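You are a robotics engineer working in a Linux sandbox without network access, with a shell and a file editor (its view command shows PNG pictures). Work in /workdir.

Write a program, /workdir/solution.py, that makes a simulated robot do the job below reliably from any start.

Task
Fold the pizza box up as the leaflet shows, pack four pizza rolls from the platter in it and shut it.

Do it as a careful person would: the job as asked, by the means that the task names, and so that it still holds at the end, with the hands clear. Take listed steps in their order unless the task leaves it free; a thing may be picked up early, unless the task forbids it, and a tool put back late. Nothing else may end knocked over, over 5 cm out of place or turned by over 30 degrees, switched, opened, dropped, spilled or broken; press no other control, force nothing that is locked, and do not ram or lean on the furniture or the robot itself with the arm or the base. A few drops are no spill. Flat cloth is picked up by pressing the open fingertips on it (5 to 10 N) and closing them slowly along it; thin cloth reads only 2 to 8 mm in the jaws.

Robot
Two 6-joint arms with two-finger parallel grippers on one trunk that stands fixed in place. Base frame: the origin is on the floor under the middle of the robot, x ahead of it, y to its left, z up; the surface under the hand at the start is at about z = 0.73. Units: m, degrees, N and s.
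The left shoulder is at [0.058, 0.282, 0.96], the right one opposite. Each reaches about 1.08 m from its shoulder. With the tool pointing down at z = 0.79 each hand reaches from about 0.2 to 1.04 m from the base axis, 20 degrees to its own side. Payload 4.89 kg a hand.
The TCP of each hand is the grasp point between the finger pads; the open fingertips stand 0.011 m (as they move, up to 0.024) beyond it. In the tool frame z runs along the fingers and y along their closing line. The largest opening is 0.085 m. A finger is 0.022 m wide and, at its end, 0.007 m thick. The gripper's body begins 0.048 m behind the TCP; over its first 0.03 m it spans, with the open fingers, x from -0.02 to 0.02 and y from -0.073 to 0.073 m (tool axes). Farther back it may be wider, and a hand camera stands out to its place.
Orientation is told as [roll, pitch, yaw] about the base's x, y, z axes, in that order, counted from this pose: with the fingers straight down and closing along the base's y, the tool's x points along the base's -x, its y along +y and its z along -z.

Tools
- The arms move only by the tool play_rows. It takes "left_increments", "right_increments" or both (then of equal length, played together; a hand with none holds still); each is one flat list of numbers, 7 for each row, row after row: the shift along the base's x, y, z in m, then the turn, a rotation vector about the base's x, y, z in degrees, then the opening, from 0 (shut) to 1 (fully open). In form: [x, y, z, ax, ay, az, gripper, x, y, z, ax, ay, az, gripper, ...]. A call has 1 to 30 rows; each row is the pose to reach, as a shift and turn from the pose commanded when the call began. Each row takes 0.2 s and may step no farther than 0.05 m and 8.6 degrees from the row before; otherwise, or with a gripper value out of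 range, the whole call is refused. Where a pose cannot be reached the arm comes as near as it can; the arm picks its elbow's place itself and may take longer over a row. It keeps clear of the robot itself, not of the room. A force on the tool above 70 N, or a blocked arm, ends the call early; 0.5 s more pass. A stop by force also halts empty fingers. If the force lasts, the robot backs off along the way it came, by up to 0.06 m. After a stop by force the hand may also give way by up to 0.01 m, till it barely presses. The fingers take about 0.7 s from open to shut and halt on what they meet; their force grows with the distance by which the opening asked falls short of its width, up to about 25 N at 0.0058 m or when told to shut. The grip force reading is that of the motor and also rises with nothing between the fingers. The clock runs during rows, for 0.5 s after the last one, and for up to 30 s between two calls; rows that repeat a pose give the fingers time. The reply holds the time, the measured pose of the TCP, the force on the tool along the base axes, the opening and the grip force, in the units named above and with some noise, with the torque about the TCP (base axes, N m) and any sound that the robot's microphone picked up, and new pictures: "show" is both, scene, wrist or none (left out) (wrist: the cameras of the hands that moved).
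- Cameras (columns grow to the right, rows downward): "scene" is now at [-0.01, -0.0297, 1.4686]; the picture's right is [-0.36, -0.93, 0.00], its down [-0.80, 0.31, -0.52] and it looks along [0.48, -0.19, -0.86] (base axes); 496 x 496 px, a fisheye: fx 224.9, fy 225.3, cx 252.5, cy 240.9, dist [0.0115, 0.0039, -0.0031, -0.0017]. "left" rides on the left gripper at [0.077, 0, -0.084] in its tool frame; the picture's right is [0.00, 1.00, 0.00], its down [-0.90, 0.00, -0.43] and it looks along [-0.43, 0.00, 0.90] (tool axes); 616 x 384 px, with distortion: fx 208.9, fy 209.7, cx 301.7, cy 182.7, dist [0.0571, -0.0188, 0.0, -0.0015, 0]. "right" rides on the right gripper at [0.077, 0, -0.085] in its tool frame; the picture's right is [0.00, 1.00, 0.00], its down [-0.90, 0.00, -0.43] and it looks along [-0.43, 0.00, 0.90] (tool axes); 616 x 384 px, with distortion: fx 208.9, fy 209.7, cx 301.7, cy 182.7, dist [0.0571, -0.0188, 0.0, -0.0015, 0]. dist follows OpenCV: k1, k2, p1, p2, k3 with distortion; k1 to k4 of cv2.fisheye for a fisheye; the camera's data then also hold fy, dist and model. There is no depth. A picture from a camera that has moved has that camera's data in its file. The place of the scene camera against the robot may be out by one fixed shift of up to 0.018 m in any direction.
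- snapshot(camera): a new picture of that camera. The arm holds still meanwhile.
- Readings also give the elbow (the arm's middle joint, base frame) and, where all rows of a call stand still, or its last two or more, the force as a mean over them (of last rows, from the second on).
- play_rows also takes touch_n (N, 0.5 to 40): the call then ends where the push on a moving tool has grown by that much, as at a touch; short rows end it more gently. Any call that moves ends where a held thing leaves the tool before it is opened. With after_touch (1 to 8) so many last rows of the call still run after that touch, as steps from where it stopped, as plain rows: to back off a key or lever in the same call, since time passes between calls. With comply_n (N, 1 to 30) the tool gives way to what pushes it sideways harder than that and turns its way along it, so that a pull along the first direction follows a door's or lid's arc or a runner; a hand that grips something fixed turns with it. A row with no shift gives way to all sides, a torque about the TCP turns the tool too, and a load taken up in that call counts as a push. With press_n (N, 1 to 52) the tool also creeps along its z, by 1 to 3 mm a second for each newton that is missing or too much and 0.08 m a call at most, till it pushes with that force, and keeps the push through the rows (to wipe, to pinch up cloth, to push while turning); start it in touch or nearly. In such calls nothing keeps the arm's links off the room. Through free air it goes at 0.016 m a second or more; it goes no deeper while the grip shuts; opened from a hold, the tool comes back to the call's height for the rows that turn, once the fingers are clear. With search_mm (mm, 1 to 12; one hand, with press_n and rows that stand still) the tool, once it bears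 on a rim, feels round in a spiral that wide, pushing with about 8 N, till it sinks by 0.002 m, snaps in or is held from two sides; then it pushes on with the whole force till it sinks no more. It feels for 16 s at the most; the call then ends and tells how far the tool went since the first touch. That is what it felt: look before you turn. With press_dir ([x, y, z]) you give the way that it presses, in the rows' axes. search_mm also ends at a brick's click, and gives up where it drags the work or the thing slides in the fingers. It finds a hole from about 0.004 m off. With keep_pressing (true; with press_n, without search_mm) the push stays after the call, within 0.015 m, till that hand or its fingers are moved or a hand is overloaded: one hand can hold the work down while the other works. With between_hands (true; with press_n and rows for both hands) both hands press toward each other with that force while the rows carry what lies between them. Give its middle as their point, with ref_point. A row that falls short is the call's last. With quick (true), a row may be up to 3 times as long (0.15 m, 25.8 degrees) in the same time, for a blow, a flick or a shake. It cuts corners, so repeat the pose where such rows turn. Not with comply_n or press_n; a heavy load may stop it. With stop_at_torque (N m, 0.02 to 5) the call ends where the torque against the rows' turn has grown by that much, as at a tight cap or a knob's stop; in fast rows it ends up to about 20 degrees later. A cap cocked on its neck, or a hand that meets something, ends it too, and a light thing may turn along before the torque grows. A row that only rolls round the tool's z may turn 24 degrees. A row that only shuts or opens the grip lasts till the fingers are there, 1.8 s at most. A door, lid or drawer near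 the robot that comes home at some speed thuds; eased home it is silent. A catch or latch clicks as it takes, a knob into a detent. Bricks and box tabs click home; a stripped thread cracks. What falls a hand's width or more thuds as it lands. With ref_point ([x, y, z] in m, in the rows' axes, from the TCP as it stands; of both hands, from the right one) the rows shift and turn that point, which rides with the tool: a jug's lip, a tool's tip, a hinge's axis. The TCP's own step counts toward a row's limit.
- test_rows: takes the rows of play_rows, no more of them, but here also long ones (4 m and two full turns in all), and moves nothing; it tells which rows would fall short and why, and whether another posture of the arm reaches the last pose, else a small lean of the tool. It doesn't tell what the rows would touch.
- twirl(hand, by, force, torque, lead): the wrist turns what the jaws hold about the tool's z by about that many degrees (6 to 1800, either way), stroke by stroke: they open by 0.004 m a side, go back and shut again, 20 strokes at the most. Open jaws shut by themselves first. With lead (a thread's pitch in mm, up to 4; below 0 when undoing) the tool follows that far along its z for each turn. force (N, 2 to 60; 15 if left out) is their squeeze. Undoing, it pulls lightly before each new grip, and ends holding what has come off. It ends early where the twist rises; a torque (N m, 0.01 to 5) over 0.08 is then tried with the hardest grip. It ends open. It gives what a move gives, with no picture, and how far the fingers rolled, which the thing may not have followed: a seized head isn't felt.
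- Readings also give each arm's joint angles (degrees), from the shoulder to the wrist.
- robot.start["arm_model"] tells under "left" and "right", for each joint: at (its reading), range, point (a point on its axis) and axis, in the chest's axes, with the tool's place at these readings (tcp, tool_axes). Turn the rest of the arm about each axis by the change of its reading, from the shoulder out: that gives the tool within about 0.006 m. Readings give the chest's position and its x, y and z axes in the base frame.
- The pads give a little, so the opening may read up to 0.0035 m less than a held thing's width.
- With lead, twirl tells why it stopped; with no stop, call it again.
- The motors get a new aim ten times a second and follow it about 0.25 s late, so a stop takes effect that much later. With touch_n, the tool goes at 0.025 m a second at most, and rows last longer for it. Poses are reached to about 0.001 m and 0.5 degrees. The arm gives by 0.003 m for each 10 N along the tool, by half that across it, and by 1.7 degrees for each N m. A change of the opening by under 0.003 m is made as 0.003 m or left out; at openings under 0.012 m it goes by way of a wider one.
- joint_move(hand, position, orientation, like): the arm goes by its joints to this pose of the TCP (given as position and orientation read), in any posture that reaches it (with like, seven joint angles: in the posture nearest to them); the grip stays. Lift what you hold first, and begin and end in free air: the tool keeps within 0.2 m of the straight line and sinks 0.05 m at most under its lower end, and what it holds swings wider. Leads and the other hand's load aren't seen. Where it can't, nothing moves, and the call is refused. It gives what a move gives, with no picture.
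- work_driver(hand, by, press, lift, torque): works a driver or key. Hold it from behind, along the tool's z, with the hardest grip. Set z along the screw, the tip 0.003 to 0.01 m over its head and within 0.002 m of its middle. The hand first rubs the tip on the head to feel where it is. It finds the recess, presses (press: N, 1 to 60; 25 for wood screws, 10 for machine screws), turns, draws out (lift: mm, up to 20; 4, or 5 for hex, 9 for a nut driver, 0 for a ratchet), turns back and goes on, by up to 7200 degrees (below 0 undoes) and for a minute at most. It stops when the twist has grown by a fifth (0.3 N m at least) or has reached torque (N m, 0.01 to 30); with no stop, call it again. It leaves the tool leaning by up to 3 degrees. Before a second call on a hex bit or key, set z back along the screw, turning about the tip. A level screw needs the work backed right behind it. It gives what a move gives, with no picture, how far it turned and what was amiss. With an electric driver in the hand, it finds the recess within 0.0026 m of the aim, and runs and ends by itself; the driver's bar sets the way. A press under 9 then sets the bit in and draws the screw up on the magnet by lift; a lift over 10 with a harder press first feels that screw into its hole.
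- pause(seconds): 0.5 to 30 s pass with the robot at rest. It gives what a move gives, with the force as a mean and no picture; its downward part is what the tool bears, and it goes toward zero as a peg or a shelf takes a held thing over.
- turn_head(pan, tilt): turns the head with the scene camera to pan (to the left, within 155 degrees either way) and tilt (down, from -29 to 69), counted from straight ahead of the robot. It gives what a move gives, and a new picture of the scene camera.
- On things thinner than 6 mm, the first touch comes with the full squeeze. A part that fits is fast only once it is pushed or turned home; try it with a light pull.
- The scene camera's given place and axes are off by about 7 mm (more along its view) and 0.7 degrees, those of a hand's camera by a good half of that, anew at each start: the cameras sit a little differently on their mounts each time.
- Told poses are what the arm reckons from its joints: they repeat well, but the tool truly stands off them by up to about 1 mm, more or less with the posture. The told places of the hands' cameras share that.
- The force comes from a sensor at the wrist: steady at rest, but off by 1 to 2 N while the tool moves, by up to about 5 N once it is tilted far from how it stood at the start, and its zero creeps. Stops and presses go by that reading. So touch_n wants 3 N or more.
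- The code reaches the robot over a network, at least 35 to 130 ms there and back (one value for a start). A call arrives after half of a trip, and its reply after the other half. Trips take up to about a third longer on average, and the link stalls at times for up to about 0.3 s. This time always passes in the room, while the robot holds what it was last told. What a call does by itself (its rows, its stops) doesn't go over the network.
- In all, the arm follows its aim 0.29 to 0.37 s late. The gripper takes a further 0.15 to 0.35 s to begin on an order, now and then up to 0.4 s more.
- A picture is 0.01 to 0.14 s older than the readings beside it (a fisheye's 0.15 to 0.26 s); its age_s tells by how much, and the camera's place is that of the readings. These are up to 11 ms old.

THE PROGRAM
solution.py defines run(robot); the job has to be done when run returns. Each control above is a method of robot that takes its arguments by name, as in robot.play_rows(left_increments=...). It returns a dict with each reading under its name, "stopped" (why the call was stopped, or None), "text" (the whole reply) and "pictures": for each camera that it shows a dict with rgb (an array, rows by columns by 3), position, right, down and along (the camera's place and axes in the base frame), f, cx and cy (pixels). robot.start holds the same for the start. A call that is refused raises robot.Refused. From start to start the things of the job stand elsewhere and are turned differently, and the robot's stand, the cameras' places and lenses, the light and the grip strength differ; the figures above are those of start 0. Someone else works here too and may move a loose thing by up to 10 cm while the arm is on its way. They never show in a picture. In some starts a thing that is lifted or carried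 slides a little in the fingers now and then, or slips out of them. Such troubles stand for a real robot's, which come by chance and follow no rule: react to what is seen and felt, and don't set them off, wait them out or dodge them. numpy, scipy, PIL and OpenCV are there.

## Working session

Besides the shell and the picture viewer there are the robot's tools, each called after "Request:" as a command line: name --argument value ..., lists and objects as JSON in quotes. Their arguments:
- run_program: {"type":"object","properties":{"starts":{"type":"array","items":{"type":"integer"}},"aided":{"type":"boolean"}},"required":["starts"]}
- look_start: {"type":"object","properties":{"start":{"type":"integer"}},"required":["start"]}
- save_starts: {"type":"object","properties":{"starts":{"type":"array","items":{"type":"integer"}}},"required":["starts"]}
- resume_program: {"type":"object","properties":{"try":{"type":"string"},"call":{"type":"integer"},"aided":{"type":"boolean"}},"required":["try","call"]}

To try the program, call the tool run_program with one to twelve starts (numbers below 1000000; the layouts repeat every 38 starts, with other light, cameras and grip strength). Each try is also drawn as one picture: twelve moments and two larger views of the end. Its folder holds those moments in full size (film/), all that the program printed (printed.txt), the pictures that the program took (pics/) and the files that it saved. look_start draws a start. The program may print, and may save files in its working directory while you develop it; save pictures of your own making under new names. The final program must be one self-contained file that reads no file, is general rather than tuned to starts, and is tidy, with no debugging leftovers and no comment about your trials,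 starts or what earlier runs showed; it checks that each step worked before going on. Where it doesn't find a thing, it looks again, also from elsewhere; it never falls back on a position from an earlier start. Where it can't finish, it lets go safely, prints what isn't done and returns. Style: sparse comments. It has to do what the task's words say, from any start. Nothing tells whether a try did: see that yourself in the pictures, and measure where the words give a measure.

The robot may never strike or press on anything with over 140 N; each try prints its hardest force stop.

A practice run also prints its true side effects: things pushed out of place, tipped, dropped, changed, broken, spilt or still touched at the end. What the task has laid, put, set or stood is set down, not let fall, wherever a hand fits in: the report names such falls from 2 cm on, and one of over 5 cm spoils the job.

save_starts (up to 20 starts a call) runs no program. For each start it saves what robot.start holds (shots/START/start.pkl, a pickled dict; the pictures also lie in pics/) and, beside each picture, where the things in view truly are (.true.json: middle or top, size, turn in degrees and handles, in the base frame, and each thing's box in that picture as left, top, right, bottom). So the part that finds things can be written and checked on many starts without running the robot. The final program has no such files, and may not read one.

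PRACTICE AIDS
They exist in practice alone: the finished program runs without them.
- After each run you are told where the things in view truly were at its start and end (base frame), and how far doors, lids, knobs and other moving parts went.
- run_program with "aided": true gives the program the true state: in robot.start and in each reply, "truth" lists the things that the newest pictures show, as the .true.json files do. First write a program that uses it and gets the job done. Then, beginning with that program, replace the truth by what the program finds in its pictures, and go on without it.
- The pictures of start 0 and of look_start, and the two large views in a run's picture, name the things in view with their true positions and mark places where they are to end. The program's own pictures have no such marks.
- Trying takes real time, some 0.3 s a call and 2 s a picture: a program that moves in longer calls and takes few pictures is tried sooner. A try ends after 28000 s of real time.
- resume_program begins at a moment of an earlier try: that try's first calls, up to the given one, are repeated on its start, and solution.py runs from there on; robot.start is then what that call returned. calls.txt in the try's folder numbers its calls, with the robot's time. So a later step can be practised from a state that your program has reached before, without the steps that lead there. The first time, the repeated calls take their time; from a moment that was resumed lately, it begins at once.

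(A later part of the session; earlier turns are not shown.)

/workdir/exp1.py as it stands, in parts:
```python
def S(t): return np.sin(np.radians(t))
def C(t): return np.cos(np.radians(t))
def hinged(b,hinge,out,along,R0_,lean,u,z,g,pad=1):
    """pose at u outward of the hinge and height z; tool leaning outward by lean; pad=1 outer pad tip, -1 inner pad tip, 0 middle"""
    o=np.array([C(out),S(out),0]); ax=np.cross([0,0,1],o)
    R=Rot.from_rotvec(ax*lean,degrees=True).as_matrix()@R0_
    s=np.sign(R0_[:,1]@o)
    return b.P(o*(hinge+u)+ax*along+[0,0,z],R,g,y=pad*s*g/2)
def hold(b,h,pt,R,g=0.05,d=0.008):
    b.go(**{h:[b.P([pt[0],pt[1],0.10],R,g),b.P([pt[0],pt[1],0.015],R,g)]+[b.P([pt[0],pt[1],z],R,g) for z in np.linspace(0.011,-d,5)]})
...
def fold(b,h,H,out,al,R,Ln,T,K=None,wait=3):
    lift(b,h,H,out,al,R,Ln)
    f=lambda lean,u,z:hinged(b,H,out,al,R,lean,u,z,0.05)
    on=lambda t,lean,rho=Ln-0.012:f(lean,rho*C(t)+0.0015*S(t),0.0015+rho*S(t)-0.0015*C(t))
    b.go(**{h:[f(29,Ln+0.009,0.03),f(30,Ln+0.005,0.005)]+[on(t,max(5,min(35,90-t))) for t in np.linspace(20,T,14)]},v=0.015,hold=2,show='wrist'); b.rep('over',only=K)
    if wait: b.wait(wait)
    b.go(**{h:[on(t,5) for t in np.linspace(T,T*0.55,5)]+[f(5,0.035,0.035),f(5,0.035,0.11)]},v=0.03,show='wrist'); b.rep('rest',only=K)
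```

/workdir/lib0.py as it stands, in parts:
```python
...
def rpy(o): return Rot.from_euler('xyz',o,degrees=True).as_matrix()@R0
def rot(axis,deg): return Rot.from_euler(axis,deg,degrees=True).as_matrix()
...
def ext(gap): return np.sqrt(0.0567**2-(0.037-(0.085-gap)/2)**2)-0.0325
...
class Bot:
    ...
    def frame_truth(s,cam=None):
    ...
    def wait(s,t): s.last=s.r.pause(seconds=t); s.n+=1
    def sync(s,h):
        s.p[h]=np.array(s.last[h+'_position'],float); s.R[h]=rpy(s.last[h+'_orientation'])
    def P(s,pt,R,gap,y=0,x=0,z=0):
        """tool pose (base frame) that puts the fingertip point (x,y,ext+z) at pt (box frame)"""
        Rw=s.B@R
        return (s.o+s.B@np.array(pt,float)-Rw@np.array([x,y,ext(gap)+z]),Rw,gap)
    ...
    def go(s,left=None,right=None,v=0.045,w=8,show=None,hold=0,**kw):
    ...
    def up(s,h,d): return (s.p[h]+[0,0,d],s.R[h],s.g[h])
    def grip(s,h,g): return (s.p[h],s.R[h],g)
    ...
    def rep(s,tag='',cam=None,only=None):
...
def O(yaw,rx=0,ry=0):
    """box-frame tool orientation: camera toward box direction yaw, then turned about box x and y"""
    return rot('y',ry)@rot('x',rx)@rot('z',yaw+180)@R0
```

Request:
resume_program --try "023_start25" --call 93 --aided true

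```text
start 25: the program ran to its end; ended at 298 s after 17 calls; force stops 0; side effects: none; picture: runs/024_start25/film.png
truly, at the start (base frame, m): pizza box middle [0.645, -0.137, 0.731], turned 144.0 degrees; pizza roll middle [0.817, 0.108, 0.745], turned 124.0 degrees; pizza box inside top [0.644, -0.138, 0.733], turned 144.0 degrees; pizza roll middle [0.866, 0.176, 0.745], turned 54.0 degrees; pizza roll middle [0.941, 0.122, 0.745], turned -166.0 degrees; pizza roll middle [0.892, 0.054, 0.745], turned -96.0 degrees; pizza box back wall middle [0.576, -0.231, 0.731], turned to -0.0 degrees (shut 90.0, open 0.0); pizza box left back ear middle [0.667, -0.297, 0.731], turned to 0.0 degrees (shut 90.0, open 0.0); pizza box lid middle [0.51, -0.322, 0.731], turned to 0.0 degrees (shut 90.0, open 0.0); pizza box left lid wing middle [0.59, -0.385, 0.731], turned to 0.0 degrees (shut 90.0, open 0.0); pizza box left side middle [0.736, -0.203, 0.731], turned to 0.0 degrees (shut 90.0, open 0.0); pizza box right back ear middle [0.486, -0.165, 0.731], turned to 0.0 degrees (shut 90.0, open 0.0); pizza box right lid wing middle [0.426, -0.264, 0.731], turned to 0.0 degrees (shut 90.0, open 0.0); pizza box right side middle [0.555, -0.07, 0.731], turned to 0.0 degrees (shut 90.0, open 0.0); pizza box lid flap middle [0.446, -0.408, 0.731], turned to 0.0 degrees (shut 90.0, open 0.0); pizza box leaflet middle [0.91, -0.307, 0.863], turned -118.0 degrees
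truly, at the end (base frame, m): pizza box middle [0.62, -0.115, 0.731], turned 146.0 degrees; pizza roll middle [0.817, 0.108, 0.745], turned 124.0 degrees; pizza box inside top [0.619, -0.116, 0.733], turned 146.0 degrees; pizza roll middle [0.866, 0.176, 0.745], turned 54.0 degrees; pizza roll middle [0.941, 0.122, 0.745], turned -166.0 degrees; pizza roll middle [0.892, 0.054, 0.745], turned -96.0 degrees; pizza box wall top middle [0.669, -0.041, 0.783], turned to 80.6 degrees (shut 90.0, open 0.0); pizza box inner wall middle [0.667, -0.044, 0.758], turned to 98.5 degrees (shut 90.0, open 0.0); pizza box front wall middle [0.671, -0.038, 0.757], turned to 89.5 degrees (shut 90.0, open 0.0); pizza box right side middle [0.548, -0.066, 0.757], turned to 88.7 degrees (shut 90.0, open 0.0); pizza box left side middle [0.692, -0.163, 0.757], turned to 88.7 degrees (shut 90.0, open 0.0); pizza box right back ear middle [0.521, -0.157, 0.758], turned to 86.8 degrees (shut 90.0, open 0.0); pizza box left back ear middle [0.619, -0.221, 0.758], turned to 87.5 degrees (shut 90.0, open 0.0); pizza box lid flap middle [0.448, -0.371, 0.789], turned to 90.5 degrees (shut 90.0, open 0.0); pizza box back wall middle [0.555, -0.212, 0.736], turned to 11.2 degrees (shut 90.0, open 0.0); pizza box lid middle [0.494, -0.303, 0.755], turned to -2.2 degrees (shut 90.0, open 0.0)
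truly, parts that move: pizza box back wall turns from 90 (shut) to 0 (open) degrees: -0 at the start, -0.1 to 11.2 on the way, 11.2 at the end; pizza box left back ear turns from 90 (shut) to 0 (open) degrees: 0 at the start, 0 to 87.5 on the way, 87.5 at the end; pizza box lid turns from 90 (shut) to 0 (open) degrees: 0 at the start, -2.2 to 9.4 on the way, -2.2 at the end; pizza box left lid wing turns from 90 (shut) to 0 (open) degrees: 0 at the start, 0 to 96.3 on the way, 51.7 at the end; pizza box left side turns from 90 (shut) to 0 (open) degrees: 0 at the start, 0 to 88.7 on the way, 88.7 at the end; pizza box right back ear turns from 90 (shut) to 0 (open) degrees: 0 at the start, 0 to 86.8 on the way, 86.8 at the end; pizza box right lid wing turns from 90 (shut) to 0 (open) degrees: 0 at the start, 0 to 93.8 on the way, 50.5 at the end; pizza box right side turns from 90 (shut) to 0 (open) degrees: 0 at the start, 0 to 88.7 on the way, 88.7 at the end
#1 look t254 L(646.8 -75.0 869.8) F(-0.4 -0.5 0.1) g49.6 R(434.2 -383.9 841.9) F(-0.2 0.0 0.1) g50.4 box(620 -115 732 yaw146 tilt0) WT=80 IW=98 FW=90 RFE=90 RS=89 LS=89 LW=52 RW=3 LBE=88
#4 in t264 L(-2.1 181.2 6.4) F(3.8 0.3 37.8) g52.8 R(97.3 241.2 2.6) F(11.6 1.7 0.5) g51.6
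#5 lifted t268 L(-2.3 181.1 6.4) F(3.9 0.3 37.3) g52.8 R(87.0 241.0 42.5) F(8.1 3.3 1.7) g51.6 box(-0 0 2 yaw0 tilt0) RW=46 LBE=88 RBE=87 LW=52 FL=96 LS=89 RS=89 IW=98
#6 over t273 L(-2.3 181.1 6.4) F(4.0 0.0 37.4) g52.8 R(53.5 240.5 35.0) F(5.2 -0.3 3.1) g50.8 box(-0 0 2 yaw0 tilt0) RW=94 FL=96 LW=52
#8 rest t278 L(-2.4 181.0 6.4) F(4.2 0.4 37.7) g52.8 R(92.8 240.0 112.5) F(-0.1 0.1 -0.1) g50.4 box(-0 0 2 yaw0 tilt0) LW=52 RW=50 FL=96
#11 look t281 L(0.4 -50.5 139.9) F(-0.3 0.1 -0.3) g49.6 R(91.9 239.6 112.4) F(0.6 -0.1 0.2) g50.4 box(0 -1 2 yaw0 tilt0) WT=80 RW=50 IW=98 FW=90 RFE=90 FL=96 RS=89 LS=89 RBE=87
#13 pinched t288 L(-0.8 -30.1 6.5) F(2.4 0.7 21.7) g51.2 R(0.3 313.1 23.4) F(0.2 1.2 0.1) g2.8 box(0 -0 1 yaw-0 tilt0) FL=96 RW=50 LW=52
#14 60 t292 L(-1.0 -30.1 6.5) F(2.3 0.9 21.8) g51.2 R(0.6 191.3 212.9) F(0.7 -0.1 -2.9) g2.8 box(-0 1 1 yaw-0 tilt0) FL=64 LID=9
#15 rel t296 L(-1.0 -30.1 6.5) F(2.0 0.9 21.8) g51.2 R(0.9 262.1 148.5) F(-0.3 0.2 -0.2) g50.0 box(-0 1 1 yaw-0 tilt0) FL=90 LID=-2
#17 rel t298 L(0.5 -29.9 96.1) F(-0.4 -0.4 -0.4) g49.6 R(0.1 262.0 207.6) F(0.1 0.6 -0.6) g50.0 box(-0 1 1 yaw-0 tilt0) FL=90 BW=11 LID=-2
```

```bash
cd /workdir && tail -1 runs/024_start25/calls.txt; cat >> exp1.py <<'E'
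def lidpt(beta,s,x,n):
    """point s along the shut-ward lid, x across, n above its outer face; lid open by beta"""
    n+=0.0015
    return np.array([x,0.0915-s*C(beta)+n*S(beta),0.0527+s*S(beta)+n*C(beta)])
E
cat lib0.py exp1.py > solution.py && cat >> solution.py <<'E'
def run(robot):
    b=Bot(robot); b.frame_truth('scene')
    K=('BW','LID','LW','RW','FL')
    hold(b,L,[0,-0.04],O(-90,rx=30),d=0.004)
    g=0.03
    f=lambda lean,u,z:hinged(b,0.0915,90,0,O(0),lean,u,z,g)
    def q(psi,r=0.2235,lean=35): return f(lean,r*C(psi)-0.015*S(lean),0.0015+r*S(psi)-0.015*C(lean))
    b.go(right=[f(35,0.24,0.12),q(9,0.24),q(9,0.228),q(9)],hold=2,show='wrist'); b.rep('at',only=K)
    b.go(right=[q(p) for p in range(12,61,4)],hold=2,show='wrist'); b.rep('60',only=K)
    b.go(right=[f(35,0.205*C(p),0.205*S(p)) for p in range(60,91,5)],hold=2,show='wrist'); b.rep('90',only=K)
    b.go(right=[f(35,-0.152*C(be),0.0527+0.152*S(be)) for be in range(85,49,-5)],hold=4,show='both'); b.rep('130',only=K)
    b.wait(2)
    b.go(right=[f(35,-0.152*C(be),0.0527+0.152*S(be)) for be in range(55,91,5)]+[f(35,0.215*C(p),0.215*S(p)) for p in range(85,44,-5)],hold=2,show='both'); b.rep('rest',only=K)
    b.go(right=f(35,0.2,0.25),left=b.up(L,0.12),show='both'); b.rep('rest',only=K)
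E
```

```text
110 297.9 s play_rows
```

Request:
resume_program --try "024_start25" --call 110 --aided true

```text
start 25: the program ran to its end; ended at 324 s after 11 calls; force stops 0; side effects: none; picture: runs/025_start25/film.png
truly, at the start (base frame, m): pizza box middle [0.645, -0.137, 0.731], turned 144.0 degrees; pizza roll middle [0.817, 0.108, 0.745], turned 124.0 degrees; pizza box inside top [0.644, -0.138, 0.733], turned 144.0 degrees; pizza roll middle [0.866, 0.176, 0.745], turned 54.0 degrees; pizza roll middle [0.941, 0.122, 0.745], turned -166.0 degrees; pizza roll middle [0.892, 0.054, 0.745], turned -96.0 degrees; pizza box back wall middle [0.576, -0.231, 0.731], turned to -0.0 degrees (shut 90.0, open 0.0); pizza box left back ear middle [0.667, -0.297, 0.731], turned to 0.0 degrees (shut 90.0, open 0.0); pizza box lid middle [0.51, -0.322, 0.731], turned to 0.0 degrees (shut 90.0, open 0.0); pizza box left lid wing middle [0.59, -0.385, 0.731], turned to 0.0 degrees (shut 90.0, open 0.0); pizza box left side middle [0.736, -0.203, 0.731], turned to 0.0 degrees (shut 90.0, open 0.0); pizza box right back ear middle [0.486, -0.165, 0.731], turned to 0.0 degrees (shut 90.0, open 0.0); pizza box right lid wing middle [0.426, -0.264, 0.731], turned to 0.0 degrees (shut 90.0, open 0.0); pizza box right side middle [0.555, -0.07, 0.731], turned to 0.0 degrees (shut 90.0, open 0.0); pizza box lid flap middle [0.446, -0.408, 0.731], turned to 0.0 degrees (shut 90.0, open 0.0); pizza box leaflet middle [0.91, -0.307, 0.863], turned -118.0 degrees
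truly, at the end (base frame, m): pizza box middle [0.628, -0.106, 0.731], turned 146.0 degrees; pizza roll middle [0.817, 0.108, 0.745], turned 124.0 degrees; pizza box inside top [0.627, -0.107, 0.733], turned 146.0 degrees; pizza roll middle [0.866, 0.176, 0.745], turned 54.0 degrees; pizza roll middle [0.941, 0.122, 0.745], turned -166.0 degrees; pizza roll middle [0.892, 0.054, 0.745], turned -96.0 degrees; pizza box wall top middle [0.677, -0.032, 0.783], turned to 80.8 degrees (shut 90.0, open 0.0); pizza box lid flap middle [0.49, -0.312, 0.915], turned to -9.5 degrees (shut 90.0, open 0.0); pizza box inner wall middle [0.675, -0.035, 0.758], turned to 98.3 degrees (shut 90.0, open 0.0); pizza box front wall middle [0.679, -0.029, 0.757], turned to 89.5 degrees (shut 90.0, open 0.0); pizza box right front ear middle [0.629, 0.0, 0.758], turned to 89.6 degrees (shut 90.0, open 0.0); pizza box left side middle [0.7, -0.154, 0.757], turned to 88.7 degrees (shut 90.0, open 0.0); pizza box right side middle [0.555, -0.057, 0.757], turned to 88.7 degrees (shut 90.0, open 0.0); pizza box left back ear middle [0.627, -0.213, 0.758], turned to 87.7 degrees (shut 90.0, open 0.0); pizza box right back ear middle [0.529, -0.148, 0.758], turned to 86.9 degrees (shut 90.0, open 0.0); pizza box back wall middle [0.565, -0.2, 0.744], turned to 30.3 degrees (shut 90.0, open 0.0)
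truly, parts that move: pizza box back wall turns from 90 (shut) to 0 (open) degrees: -0 at the start, -0.1 to 75 on the way, 30.3 at the end; pizza box left back ear turns from 90 (shut) to 0 (open) degrees: 0 at the start, 0 to 88.4 on the way, 87.7 at the end; pizza box lid turns from 90 (shut) to 0 (open) degrees: 0 at the start, -5.9 to 56.9 on the way, 25.3 at the end; pizza box left lid wing turns from 90 (shut) to 0 (open) degrees: 0 at the start, 0 to 51.7 on the way, 51.6 at the end; pizza box left side turns from 90 (shut) to 0 (open) degrees: 0 at the start, 0 to 88.7 on the way, 88.7 at the end; pizza box right back ear turns from 90 (shut) to 0 (open) degrees: 0 at the start, 0 to 88.4 on the way, 86.9 at the end; pizza box right lid wing turns from 90 (shut) to 0 (open) degrees: 0 at the start, 0 to 93.8 on the way, 50.4 at the end; pizza box right side turns from 90 (shut) to 0 (open) degrees: 0 at the start, 0 to 88.7 on the way, 88.7 at the end
#1 look t298 L(636.4 -89.0 826.0) F(0.5 0.1 -0.4) g49.6 R(473.9 -331.5 937.7) F(-0.4 -0.4 -0.6) g50.0 box(620 -115 731 yaw146 tilt0) WT=81 IW=98 FW=90 RS=89 LS=89 RBE=87 LBE=88 FL=90 BW=11 LID=-2
#3 at t305 L(-2.3 -42.3 8.5) F(1.4 -2.5 25.0) g51.2 R(0.0 295.8 33.9) F(0.5 12.2 2.3) g31.6 box(-0 -3 1 yaw-0 tilt0) FL=90 LID=-6 RW=50
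#4 60 t308 L(-2.4 -42.7 8.5) F(1.2 -4.0 25.4) g51.6 R(0.3 183.6 192.5) F(0.4 2.9 4.6) g31.2 box(-1 -4 1 yaw-0 tilt0) FL=36 LID=11 RW=50 LW=52
#6 90 t312 L(-2.3 -42.9 8.6) F(-0.0 -0.9 2.7) g49.6 R(-0.0 79.9 213.7) F(-0.1 0.4 3.0) g30.4 box(-1 -5 1 yaw-0 tilt0) FL=-12 LID=34 RW=50 LW=52
#8 130 t316 L(-2.2 -43.0 8.8) F(-0.4 -0.1 0.1) g49.6 R(-0.3 -17.7 178.2) F(0.1 -0.4 2.3) g30.0 box(-1 -5 1 yaw-0 tilt0) FL=-55 LID=57 RW=50 LW=52 BW=75
#10 rest t323 L(-2.2 -42.9 8.8) F(-0.1 -0.3 0.1) g49.6 R(0.3 231.3 161.2) F(0.6 -0.8 0.8) g30.0 box(-2 -12 1 yaw-0 tilt0) FL=-10 LID=25 RW=50 LW=52
#11 rest t324 L(-2.2 -42.8 129.0) F(-0.4 -0.1 -0.4) g49.6 R(0.1 279.2 258.6) F(1.2 -0.7 0.2) g30.0 box(-2 -12 1 yaw-0 tilt0) FL=-10 BW=30
```

```bash
cd /workdir && cat >> exp1.py <<'E'
def press(b,h,pt,R,n,g=0.05,top=0.10):
    b.go(**{h:[b.P([pt[0],pt[1],top],R,g),b.P([pt[0],pt[1],0.02],R,g),b.P([pt[0],pt[1],0.011],R,g)]})
    b.go(**{h:[b.grip(h,g)]*3},press_n=n,press_dir=[0,0,-1],keep_pressing=True); b.rep('press'); print(b.last['text'][:300])
def unpress(b,h,d=0.1):
    b.sync(h); b.go(**{h:b.up(h,0.03)}); b.sync(h); b.go(**{h:b.up(h,d-0.03)})
E
cat lib0.py exp1.py > solution.py && cat >> solution.py <<'E'
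def run(robot):
    b=Bot(robot); b.frame_truth('scene')
    K=('BW','LID','LW','RW','FL')
    press(b,L,[0,-0.04],O(-90,rx=30),20)
    g=0.085
    f=lambda lean,u,z:hinged(b,0.0915,90,0,O(0),lean,u,z,g)
    def q(psi,r=0.2245,lean=35): return f(lean,r*C(psi)-0.015*S(lean),0.0015+r*S(psi)-0.015*C(lean))
    b.go(right=[f(35,0.24,0.12),q(9,0.24),q(9,0.228),q(9)],hold=2,show='wrist'); b.rep('at',only=K)
    b.go(right=[q(p) for p in range(12,61,4)],hold=2,show='wrist'); b.rep('60',only=K)
    b.go(right=[f(35,0.205*C(p),0.205*S(p)) for p in range(60,91,5)],hold=2,show='wrist'); b.rep('90',only=K)
    b.go(right=[f(35,-0.152*C(be),0.0527+0.152*S(be)) for be in range(85,49,-5)],hold=4,show='both'); b.rep('130',only=K)
    b.wait(2)
    b.go(right=[f(35,-0.152*C(be),0.0527+0.152*S(be)) for be in range(55,91,5)]+[f(35,0.215*C(p),0.215*S(p)) for p in range(85,44,-5)],hold=2,show='both'); b.rep('rest',only=K)
    unpress(b,L)
    b.go(right=f(35,0.2,0.25),show='both'); b.rep('rest',only=K)
E
```

```text
(no output)
```

Request:
resume_program --try "024_start25" --call 110 --aided true

```text
start 25: the program ran to its end; ended at 326 s after 12 calls; force stops 0; side effects: none; picture: runs/026_start25/film.png
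truly, at the start (base frame, m): pizza box middle [0.645, -0.137, 0.731], turned 144.0 degrees; pizza roll middle [0.817, 0.108, 0.745], turned 124.0 degrees; pizza box inside top [0.644, -0.138, 0.733], turned 144.0 degrees; pizza roll middle [0.866, 0.176, 0.745], turned 54.0 degrees; pizza roll middle [0.941, 0.122, 0.745], turned -166.0 degrees; pizza roll middle [0.892, 0.054, 0.745], turned -96.0 degrees; pizza box back wall middle [0.576, -0.231, 0.731], turned to -0.0 degrees (shut 90.0, open 0.0); pizza box left back ear middle [0.667, -0.297, 0.731], turned to 0.0 degrees (shut 90.0, open 0.0); pizza box lid middle [0.51, -0.322, 0.731], turned to 0.0 degrees (shut 90.0, open 0.0); pizza box left lid wing middle [0.59, -0.385, 0.731], turned to 0.0 degrees (shut 90.0, open 0.0); pizza box left side middle [0.736, -0.203, 0.731], turned to 0.0 degrees (shut 90.0, open 0.0); pizza box right back ear middle [0.486, -0.165, 0.731], turned to 0.0 degrees (shut 90.0, open 0.0); pizza box right lid wing middle [0.426, -0.264, 0.731], turned to 0.0 degrees (shut 90.0, open 0.0); pizza box right side middle [0.555, -0.07, 0.731], turned to 0.0 degrees (shut 90.0, open 0.0); pizza box lid flap middle [0.446, -0.408, 0.731], turned to 0.0 degrees (shut 90.0, open 0.0); pizza box leaflet middle [0.91, -0.307, 0.863], turned -118.0 degrees
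truly, at the end (base frame, m): pizza box middle [0.62, -0.114, 0.731], turned 146.0 degrees; pizza roll middle [0.817, 0.108, 0.745], turned 124.0 degrees; pizza box inside top [0.62, -0.115, 0.733], turned 146.0 degrees; pizza roll middle [0.866, 0.176, 0.745], turned 54.0 degrees; pizza roll middle [0.941, 0.122, 0.745], turned -166.0 degrees; pizza roll middle [0.892, 0.054, 0.745], turned -96.0 degrees; pizza box wall top middle [0.67, -0.04, 0.783], turned to 80.7 degrees (shut 90.0, open 0.0); pizza box inner wall middle [0.668, -0.044, 0.758], turned to 98.4 degrees (shut 90.0, open 0.0); pizza box front wall middle [0.672, -0.038, 0.757], turned to 89.5 degrees (shut 90.0, open 0.0); pizza box lid flap middle [0.509, -0.281, 0.924], turned to 90.5 degrees (shut 90.0, open 0.0); pizza box right front ear middle [0.622, -0.008, 0.758], turned to 89.6 degrees (shut 90.0, open 0.0); pizza box right side middle [0.548, -0.066, 0.757], turned to 88.7 degrees (shut 90.0, open 0.0); pizza box left side middle [0.693, -0.162, 0.757], turned to 88.7 degrees (shut 90.0, open 0.0); pizza box left back ear middle [0.619, -0.221, 0.758], turned to 87.7 degrees (shut 90.0, open 0.0); pizza box right back ear middle [0.522, -0.156, 0.758], turned to 87.0 degrees (shut 90.0, open 0.0); pizza box back wall middle [0.559, -0.206, 0.748], turned to 41.3 degrees (shut 90.0, open 0.0)
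truly, parts that move: pizza box back wall turns from 90 (shut) to 0 (open) degrees: -0 at the start, -0 to 90.5 on the way, 41.3 at the end; pizza box left back ear turns from 90 (shut) to 0 (open) degrees: 0 at the start, 0 to 90 on the way, 87.7 at the end; pizza box lid turns from 90 (shut) to 0 (open) degrees: 0 at the start, -2.2 to 39.4 on the way, 17.6 at the end; pizza box left lid wing turns from 90 (shut) to 0 (open) degrees: 0 at the start, 0 to 51.7 on the way, 51.6 at the end; pizza box left side turns from 90 (shut) to 0 (open) degrees: 0 at the start, 0 to 88.7 on the way, 88.7 at the end; pizza box right back ear turns from 90 (shut) to 0 (open) degrees: 0 at the start, 0 to 90 on the way, 87 at the end; pizza box right lid wing turns from 90 (shut) to 0 (open) degrees: 0 at the start, 0 to 50.4 on the way, 50.4 at the end; pizza box right side turns from 90 (shut) to 0 (open) degrees: 0 at the start, 0 to 88.7 on the way, 88.7 at the end
#1 look t298 L(636.4 -89.0 826.0) F(0.5 0.1 -0.4) g49.6 R(473.9 -331.5 937.7) F(-0.4 -0.4 -0.6) g50.0 box(620 -115 731 yaw146 tilt0) WT=81 IW=98 FW=90 RS=89 LS=89 RBE=87 LBE=88 FL=90 BW=11 LID=-2
#3 press t301 L(-1.0 -39.5 8.3) F(4.5 2.3 20.0) g50.8 R(1.4 262.2 208.2) F(0.1 0.3 -0.5) g50.0
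t: 301.2
left_position: [0.6485, -0.0739, 0.7562]
left_orientation: [0.0, -29.7, -123.9]
left_wrist_force: [-5.0, 0.6, 20.0]
left_mean force: [-3.34, 0.27, 14.12]
left_still pressing with: 20
left_wrist_torque: [0.29, -0.02, -0.06]
left_finger_gap: 0.0508
left_finger_force: 4.1
left_joint angles: [2
#4 at t305 L(-1.0 -39.5 8.3) F(2.2 3.7 19.6) g50.8 R(0.8 270.1 49.1) F(0.6 -0.2 0.7) g84.8 box(0 -0 1 yaw-0 tilt0) FL=90 LID=-2 RW=50
#5 60 t309 L(-1.0 -39.6 8.3) F(2.2 3.5 19.2) g50.8 R(0.3 161.0 208.4) F(1.5 0.1 0.4) g85.2 box(0 -0 1 yaw-0 tilt0) FL=90 LID=10 RW=50 LW=52
#6 90 t312 L(-1.0 -39.6 8.3) F(1.9 3.2 19.5) g50.8 R(0.6 57.9 230.3) F(1.5 0.1 0.9) g85.2 box(0 -0 1 yaw-0 tilt0) FL=90 LID=10 RW=50 LW=52
#7 130 t315 L(-1.1 -39.7 8.3) F(1.8 3.5 19.6) g50.8 R(0.6 -40.0 194.2) F(1.2 0.1 1.9) g85.2 box(0 -0 1 yaw-0 tilt0) FL=90 LID=39 BW=90 RW=50 LW=52
#9 rest t322 L(-1.1 -39.7 8.3) F(2.2 3.0 19.6) g50.8 R(0.3 209.4 176.5) F(0.7 -0.9 0.9) g84.8 box(-0 -1 1 yaw-0 tilt0) FL=90 LID=18 RW=50 LW=52
#12 rest t326 L(-0.0 -39.8 99.5) F(-0.3 -0.4 -0.6) g49.6 R(0.9 256.9 274.4) F(0.7 -0.4 0.9) g84.8 box(0 -0 1 yaw-0 tilt0) FL=90 BW=41
```

```bash
cd /workdir && tail -1 runs/026_start25/calls.txt; cat >> exp1.py <<'E'
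def corner(b,sx,cam,pt,gam,lam=30,g=0.05):
    """inner pad's front tip corner at pt"""
    R=rot('x',-gam)@rot('y',sx*lam)@O(cam)
    sy=np.sign(O(cam)[0,1])*sx
    return b.P(pt,R,g,y=-sy*g/2,x=0.011*np.sign(-O(cam)[1,0]))
def wing(b,sx,cam,beta,e,n=0,s=0.14,fw=0):
    return corner(b,sx,cam,lidpt(beta,s,sx*(0.0835+e-0.05*C(30)),n)-[0,fw,0],min(beta*0.6,55))
E
cat lib0.py exp1.py > solution.py && cat >> solution.py <<'E'
def run(robot):
    b=Bot(robot); b.frame_truth('scene')
    K=('BW','LID','LW','RW','FL')
    q=lambda p:corner(b,-1,90,[-0.07,0.0915+0.205*C(p),0.205*S(p)],55)
    b.go(right=[corner(b,-1,90,[-0.07,0.30,0.2],55),q(45)],hold=1,show='wrist'); b.rep('at',only=K)
    b.go(right=[q(p) for p in range(50,91,5)]+[wing(b,-1,90,be,0.03,s=0.15) for be in range(90,64,-5)],hold=1,show='wrist'); b.rep('65',only=K)
    b.go(left=[wing(b,1,-90,65,0.06,0.05),wing(b,1,-90,65,0.03,0.0,s=0.15)],hold=1,show='both'); b.rep('left',only=K)
    def both(ps,**k): b.go(left=[wing(b,1,-90,*p) for p in ps],right=[wing(b,-1,90,*p) for p in ps],v=0.008,hold=2,show='both',**k)
    both([(65,0.03,0,0.15),(65,-0.001,0,0.15)]); b.rep('wings',only=K)
    both([(be,-0.001,0,0.15,(65-be)*0.0003) for be in range(62,39,-3)]); b.rep('41',only=K)
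    both([(be,-0.001,0,0.15,0.008) for be in range(38,19,-3)]); b.rep('20',only=K)
    both([(20,0.02,0,0.15,0.008)]); b.rep('out',only=K)
    both([(20,0.03,0.06,0.15,0.008)]); b.rep('off',only=K)
E
```

```text
122 325.5 s play_rows
```

Request:
resume_program --try "026_start25" --call 122 --aided true

```text
start 25: the program ran to its end; ended at 351 s after 9 calls; force stops 0; side effects: pizza box lid is still touched; picture: runs/027_start25/film.png
truly, at the start (base frame, m): pizza box middle [0.645, -0.137, 0.731], turned 144.0 degrees; pizza roll middle [0.817, 0.108, 0.745], turned 124.0 degrees; pizza box inside top [0.644, -0.138, 0.733], turned 144.0 degrees; pizza roll middle [0.866, 0.176, 0.745], turned 54.0 degrees; pizza roll middle [0.941, 0.122, 0.745], turned -166.0 degrees; pizza roll middle [0.892, 0.054, 0.745], turned -96.0 degrees; pizza box back wall middle [0.576, -0.231, 0.731], turned to -0.0 degrees (shut 90.0, open 0.0); pizza box left back ear middle [0.667, -0.297, 0.731], turned to 0.0 degrees (shut 90.0, open 0.0); pizza box lid middle [0.51, -0.322, 0.731], turned to 0.0 degrees (shut 90.0, open 0.0); pizza box left lid wing middle [0.59, -0.385, 0.731], turned to 0.0 degrees (shut 90.0, open 0.0); pizza box left side middle [0.736, -0.203, 0.731], turned to 0.0 degrees (shut 90.0, open 0.0); pizza box right back ear middle [0.486, -0.165, 0.731], turned to 0.0 degrees (shut 90.0, open 0.0); pizza box right lid wing middle [0.426, -0.264, 0.731], turned to 0.0 degrees (shut 90.0, open 0.0); pizza box right side middle [0.555, -0.07, 0.731], turned to 0.0 degrees (shut 90.0, open 0.0); pizza box lid flap middle [0.446, -0.408, 0.731], turned to 0.0 degrees (shut 90.0, open 0.0); pizza box leaflet middle [0.91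, -0.307, 0.863], turned -118.0 degrees
truly, at the end (base frame, m): pizza box middle [0.616, 0.043, 0.731], turned -165.0 degrees; pizza roll middle [0.817, 0.108, 0.745], turned 124.0 degrees; pizza box inside top [0.616, 0.041, 0.733], turned -165.0 degrees; pizza roll middle [0.866, 0.176, 0.745], turned 54.0 degrees; pizza roll middle [0.941, 0.122, 0.745], turned -166.0 degrees; pizza roll middle [0.892, 0.054, 0.745], turned -96.0 degrees; pizza box lid flap middle [0.66, -0.122, 0.937], turned to 93.5 degrees (shut 90.0, open 0.0); pizza box lid middle [0.657, -0.11, 0.85], turned to 19.3 degrees (shut 90.0, open 0.0); pizza box left lid wing middle [0.745, -0.072, 0.859], turned to 51.6 degrees (shut 90.0, open 0.0); pizza box right lid wing middle [0.562, -0.122, 0.859], turned to 50.4 degrees (shut 90.0, open 0.0); pizza box right back ear middle [0.582, -0.059, 0.758], turned to 86.8 degrees (shut 90.0, open 0.0); pizza box right side middle [0.531, 0.02, 0.757], turned to 88.7 degrees (shut 90.0, open 0.0); pizza box back wall middle [0.644, -0.062, 0.751], turned to 48.4 degrees (shut 90.0, open 0.0); pizza box left back ear middle [0.695, -0.028, 0.758], turned to 87.4 degrees (shut 90.0, open 0.0); pizza box right front ear middle [0.537, 0.113, 0.758], turned to 89.6 degrees (shut 90.0, open 0.0); pizza box wall top middle [0.592, 0.128, 0.783], turned to 80.7 degrees (shut 90.0, open 0.0)
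truly, parts that move: pizza box back wall turns from 90 (shut) to 0 (open) degrees: -0 at the start, -0 to 90.5 on the way, 48.4 at the end; pizza box left back ear turns from 90 (shut) to 0 (open) degrees: 0 at the start, 0 to 90 on the way, 87.4 at the end; pizza box lid turns from 90 (shut) to 0 (open) degrees: 0 at the start, -2.2 to 39.4 on the way, 19.3 at the end; pizza box left lid wing turns from 90 (shut) to 0 (open) degrees: 0 at the start, 0 to 51.7 on the way, 51.6 at the end; pizza box left side turns from 90 (shut) to 0 (open) degrees: 0 at the start, 0 to 88.7 on the way, 88.7 at the end; pizza box right back ear turns from 90 (shut) to 0 (open) degrees: 0 at the start, 0 to 87 on the way, 86.8 at the end; pizza box right lid wing turns from 90 (shut) to 0 (open) degrees: 0 at the start, 0 to 50.4 on the way, 50.4 at the end; pizza box right side turns from 90 (shut) to 0 (open) degrees: 0 at the start, 0 to 88.7 on the way, 88.7 at the end
#1 look t326 L(642.2 -81.4 829.7) F(0.5 0.2 -0.6) g49.6 R(476.3 -327.4 1004.4) F(-0.4 0.7 0.9) g84.8 box(620 -114 731 yaw146 tilt0) WT=81 IW=98 FW=90 FL=90 RFE=90 RS=89 LS=89 LBE=88 RBE=87 BW=41
#2 at t330 L(-0.2 -39.4 99.6) F(-0.0 -0.5 -0.2) g49.6 R(-92.5 232.4 128.8) F(2.1 -1.3 1.1) g50.0 box(0 0 1 yaw-0 tilt0) LW=52 FL=90 LID=18
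#3 65 t334 L(-0.3 -39.1 99.6) F(-0.2 -0.5 -0.3) g49.6 R(-92.3 30.1 172.2) F(1.6 -1.2 1.1) g50.0 box(8 -42 2 yaw9 tilt0) LW=52 LID=27 FL=90 RW=50 BW=73
#4 left t337 L(91.5 30.7 172.4) F(1.0 0.1 1.6) g49.6 R(-92.5 30.1 172.4) F(1.8 -0.6 0.9) g50.0 box(79 -98 1 yaw37 tilt0) RW=50 FL=89 LW=52 LID=19 BW=48
#5 wings t340 L(61.0 30.2 172.0) F(0.9 0.5 1.6) g49.6 R(-61.6 30.5 172.5) F(1.4 -1.0 0.9) g50.0 box(82 -100 1 yaw38 tilt0) RW=50 FL=88 LID=19 LW=52 BW=52
#6 41 t344 L(60.5 -22.8 136.3) F(0.2 0.2 1.3) g49.6 R(-61.3 -22.3 136.3) F(1.6 -0.7 1.0) g50.0 box(88 -123 1 yaw47 tilt0) RW=50 LID=20 FL=94 LW=52 BW=54
#7 20 t347 L(61.1 -48.3 90.5) F(0.1 -0.5 1.1) g49.6 R(-61.9 -48.5 91.4) F(1.3 -0.8 0.7) g50.0 box(92 -128 1 yaw49 tilt0) LID=21 LW=52 RW=50 BW=56 FL=94
#8 out t348 L(81.2 -48.2 90.6) F(-0.3 -0.7 1.4) g49.6 R(-83.0 -48.1 90.7) F(1.1 -0.9 0.8) g50.0 box(91 -128 2 yaw49 tilt0) LW=52 LID=20 RW=50 BW=51 FL=94
#9 off t351 L(91.5 -28.0 147.1) F(0.2 -1.1 1.1) g49.6 R(-93.1 -27.9 147.2) F(1.5 -0.9 0.1) g50.0 box(91 -128 1 yaw49 tilt0) FL=94 LID=19 LW=52 RW=50 BW=48
```

```bash
cd /workdir
cat lib0.py exp1.py > solution.py && cat >> solution.py <<'E'
def run(robot):
    b=Bot(robot); b.frame_truth('scene')
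    b.go(left=(np.array([0.82,0.1,0.95]),rpy([0,0,-124]),0.075),show='wrist')
    rolls=[np.array(t['centre']) for t in b.last['truth'] if t['name']=='pizza roll']
    print([t for t in b.last['truth'] if t['name'] in ('pizza roll','platter')])
    c=min(rolls,key=lambda c:c[0]); R=rpy([0,0,-124+45])
    P=lambda z,g:(np.array([c[0],c[1],z+ext(0.053)]),R,g)
    b.go(left=[P(0.8,0.07),P(0.76,0.07),P(0.745,0.07),P(0.738,0.07)],hold=2,show='wrist'); b.rep('at')
    for g in (0.056,0.0535,0.0525,0.0515,0.0505,0.049):
        b.go(left=P(0.738,0.062),hold=2)
        b.go(left=P(0.738,g),hold=4); print(g,b.last['left_finger_gap'],b.last['left_finger_force'],b.last['left_wrist_force'])
        b.go(left=P(0.745,g),hold=3,show='wrist'); print('   up',b.last['left_finger_gap'],b.last['left_finger_force'],b.last['left_mean force'],[t for t in b.last['truth'] if t['name']=='pizza roll' and np.linalg.norm(np.array(t['centre'])-c)<.03])
        b.go(left=P(0.738,g),hold=1)
    b.go(left=[P(0.738,0.07)]*4+[P(0.82,0.07)],show='wrist')
E
```

```text
(no output)
```

Request:
resume_program --try "026_start25" --call 122 --aided true

```text
start 25: the program ran to its end; ended at 373 s after 28 calls; force stops 0; side effects: none; picture: runs/028_start25/film.png
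truly, at the start (base frame, m): pizza box middle [0.645, -0.137, 0.731], turned 144.0 degrees; pizza roll middle [0.817, 0.108, 0.745], turned 124.0 degrees; pizza box inside top [0.644, -0.138, 0.733], turned 144.0 degrees; pizza roll middle [0.866, 0.176, 0.745], turned 54.0 degrees; pizza roll middle [0.941, 0.122, 0.745], turned -166.0 degrees; pizza roll middle [0.892, 0.054, 0.745], turned -96.0 degrees; pizza box back wall middle [0.576, -0.231, 0.731], turned to -0.0 degrees (shut 90.0, open 0.0); pizza box left back ear middle [0.667, -0.297, 0.731], turned to 0.0 degrees (shut 90.0, open 0.0); pizza box lid middle [0.51, -0.322, 0.731], turned to 0.0 degrees (shut 90.0, open 0.0); pizza box left lid wing middle [0.59, -0.385, 0.731], turned to 0.0 degrees (shut 90.0, open 0.0); pizza box left side middle [0.736, -0.203, 0.731], turned to 0.0 degrees (shut 90.0, open 0.0); pizza box right back ear middle [0.486, -0.165, 0.731], turned to 0.0 degrees (shut 90.0, open 0.0); pizza box right lid wing middle [0.426, -0.264, 0.731], turned to 0.0 degrees (shut 90.0, open 0.0); pizza box right side middle [0.555, -0.07, 0.731], turned to 0.0 degrees (shut 90.0, open 0.0); pizza box lid flap middle [0.446, -0.408, 0.731], turned to 0.0 degrees (shut 90.0, open 0.0); pizza box leaflet middle [0.91, -0.307, 0.863], turned -118.0 degrees
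truly, at the end (base frame, m): pizza box middle [0.62, -0.114, 0.731], turned 146.0 degrees; pizza roll middle [0.817, 0.108, 0.745], turned 124.0 degrees; pizza box inside top [0.62, -0.115, 0.733], turned 146.0 degrees; pizza roll middle [0.866, 0.176, 0.745], turned 54.0 degrees; pizza roll middle [0.941, 0.122, 0.745], turned -166.0 degrees; pizza roll middle [0.892, 0.054, 0.745], turned -96.0 degrees; pizza box lid flap middle [0.509, -0.281, 0.924], turned to 90.5 degrees (shut 90.0, open 0.0); platter middle [0.879, 0.115, 0.735], turned -126.0 degrees; pizza box lid middle [0.523, -0.259, 0.839], turned to 17.6 degrees (shut 90.0, open 0.0); pizza box right lid wing middle [0.451, -0.197, 0.85], turned to 50.4 degrees (shut 90.0, open 0.0); pizza box left lid wing middle [0.608, -0.302, 0.85], turned to 51.6 degrees (shut 90.0, open 0.0); pizza box wall top middle [0.67, -0.04, 0.783], turned to 80.7 degrees (shut 90.0, open 0.0); pizza box front wall middle [0.672, -0.038, 0.757], turned to 89.5 degrees (shut 90.0, open 0.0); pizza box inner wall middle [0.668, -0.044, 0.758], turned to 98.4 degrees (shut 90.0, open 0.0); pizza box right front ear middle [0.622, -0.008, 0.758], turned to 89.6 degrees (shut 90.0, open 0.0); pizza box back wall middle [0.559, -0.206, 0.748], turned to 41.3 degrees (shut 90.0, open 0.0)
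truly, parts that move: pizza box back wall turns from 90 (shut) to 0 (open) degrees: -0 at the start, -0.1 to 90.5 on the way, 41.3 at the end; pizza box left back ear turns from 90 (shut) to 0 (open) degrees: 0 at the start, -8.6 to 151.5 on the way, 87.7 at the end; pizza box lid turns from 90 (shut) to 0 (open) degrees: 0 at the start, -2.2 to 39.4 on the way, 17.6 at the end; pizza box left lid wing turns from 90 (shut) to 0 (open) degrees: 0 at the start, 0 to 96.3 on the way, 51.6 at the end; pizza box left side turns from 90 (shut) to 0 (open) degrees: 0 at the start, 0 to 138.7 on the way, 88.7 at the end; pizza box right back ear turns from 90 (shut) to 0 (open) degrees: 0 at the start, -10.5 to 149.3 on the way, 87 at the end; pizza box right lid wing turns from 90 (shut) to 0 (open) degrees: 0 at the start, 0 to 93.8 on the way, 50.4 at the end; pizza box right side turns from 90 (shut) to 0 (open) degrees: 0 at the start, 0 to 139.7 on the way, 88.7 at the end
#1 look t326 L(642.2 -81.4 829.7) F(0.5 0.2 -0.6) g49.6 R(476.3 -327.4 1004.4) F(-0.4 0.7 0.9) g84.8 box(620 -114 731 yaw146 tilt0) WT=81 IW=98 FW=90 FL=90 RFE=90 LFE=90 RS=89 LS=89 LBE=88 RBE=87
[{'name': 'pizza roll', 'centre': [0.817, 0.108, 0.745], 'size': [0.054, 0.054, 0.022], 'yaw': 124.0, 'tilt': 0, 'foot_top_z': [0.734, 0.756]}, {'name': 'pizza roll', 'centre': [0.866, 0.176, 0.745], 'size': [0.054, 0.054, 0.022], 'yaw': 54.0, 'tilt': 0, 'foot_top_z': [0.734, 0.756]}, {'name': 'pizza roll', 'centre': [0.941, 0.122, 0.745], 'size': [0.054, 0.054, 0.022], 'yaw': -166.0, 'tilt': 0, 'foot_top_z': [0.734, 0.756]}, {'name': 'pizza roll', 'centre': [0.892, 0.054, 0.745], 'size': [0.054, 0.054, 0.022], 'yaw': -96.0, 'tilt': 0, 'foot_top_z': [0.734, 0.756]}, {'name': 'platter', 'centre': [0.879, 0.115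, 0.735], 'size': [0.17, 0.19, 0.01], 'yaw': -126.0, 'tilt': 0, 'foot_top_z': [0.73, 0.74]}]
#3 at t331 L(-40.3 -293.8 12.0) F(-0.0 0.4 0.2) g70.8 R(0.6 257.4 274.5) F(0.7 -0.9 0.8) g84.8 box(0 0 1 yaw-0 tilt0) FL=90 LID=18 FW=90 WT=81 RW=50 IW=98 LW=52 RFE=90 LS=89
0.056 0.0568 0.1 [-0.3, -0.2, 0.1]
   up 0.0568 0.1 [-0.16, 0.06, 0.14] [{'name': 'pizza roll', 'centre': [0.817, 0.108, 0.745], 'size': [0.054, 0.054, 0.022], 'yaw': 124.0, 'tilt': 0, 'foot_top_z': [0.734, 0.756]}]
0.0535 0.0536 0.1 [-0.1, 0.2, 0.1]
   up 0.0536 0.1 [-0.7, -0.33, -0.19] [{'name': 'pizza roll', 'centre': [0.817, 0.107, 0.745], 'size': [0.054, 0.054, 0.022], 'yaw': 124.0, 'tilt': 0, 'foot_top_z': [0.734, 0.756]}]
0.0525 0.0528 0.1 [-0.1, -0.2, 0.3]
   up 0.0528 0.2 [-0.13, 0.17, -0.15] [{'name': 'pizza roll', 'centre': [0.817, 0.108, 0.752], 'size': [0.054, 0.054, 0.022], 'yaw': 124.0, 'tilt': 0, 'foot_top_z': [0.741, 0.763]}]
0.0515 0.052 1.0 [0.0, 0.2, 0.9]
   up 0.052 0.2 [-0.15, -0.03, -0.36] [{'name': 'pizza roll', 'centre': [0.817, 0.107, 0.752], 'size': [0.054, 0.054, 0.022], 'yaw': 124.0, 'tilt': 0, 'foot_top_z': [0.741, 0.763]}]
  STOP stopped in row 5 (left hand): the held thing left the tool; the commanded pose is now the 
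0.0505 0.0508 1.2 [-0.1, 0.0, 1.0]
   up 0.0508 0.9 [-0.1, 0.17, -0.71] [{'name': 'pizza roll', 'centre': [0.817, 0.108, 0.752], 'size': [0.054, 0.054, 0.022], 'yaw': 124.0, 'tilt': 0, 'foot_top_z': [0.741, 0.764]}]
0.049 0.0496 2.3 [-0.1, 0.0, 1.8]
   up 0.0496 2.0 [-0.02, 0.13, -0.47] [{'name': 'pizza roll', 'centre': [0.817, 0.108, 0.751], 'size': [0.054, 0.054, 0.022], 'yaw': 124.0, 'tilt': 0, 'foot_top_z': [0.74, 0.762]}]
```

```bash
cd /workdir; cat lib0.py exp1.py > solution.py && cat >> solution.py <<'E'
def run(robot):
    b=Bot(robot); b.frame_truth('scene')
    K=('BW','LID','LW','RW','FL')
    b.go(left=(np.array([0.82,0.1,0.95]),rpy([0,0,-124]),0.075),show='wrist')
    rolls=[np.array(t['centre']) for t in b.last['truth'] if t['name']=='pizza roll']
    for c,(sx,sy) in zip(rolls,((1,1),(-1,1),(-1,-1),(1,-1))):
        R=b.B@O(-90+45*sx*sy)
        P=lambda z,g:(np.array([c[0],c[1],z+ext(0.05)]),R,g)
        b.go(left=[P(0.83,0.07),P(0.76,0.07),P(0.742,0.07),P(0.742,0.07)]+[P(0.742,0.047)]*4); print(b.last['left_finger_gap'],b.last['left_finger_force'])
        Q=lambda z,g:(b.o+b.B@[sx*0.033,sy*0.033+0.003,z+ext(0.05)],R,g)
        b.go(left=[P(0.81,0.047),Q(0.08,0.047),Q(0.025,0.047),Q(0.0115,0.047)],hold=2); b.rep('placed')
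        b.go(left=[Q(0.0115,0.06)]*3+[Q(0.1,0.06)])
    b.frame_truth('left')
    b.go(left=[b.P([0,-0.088,0.09],O(0),0.04),b.P([0,-0.088,0.035],O(0),0.04)]+[b.P([0,-0.088,0.035],O(0),0.0)]*4,show='wrist'); b.rep('pinch')
E
```

```text
(no output)
```

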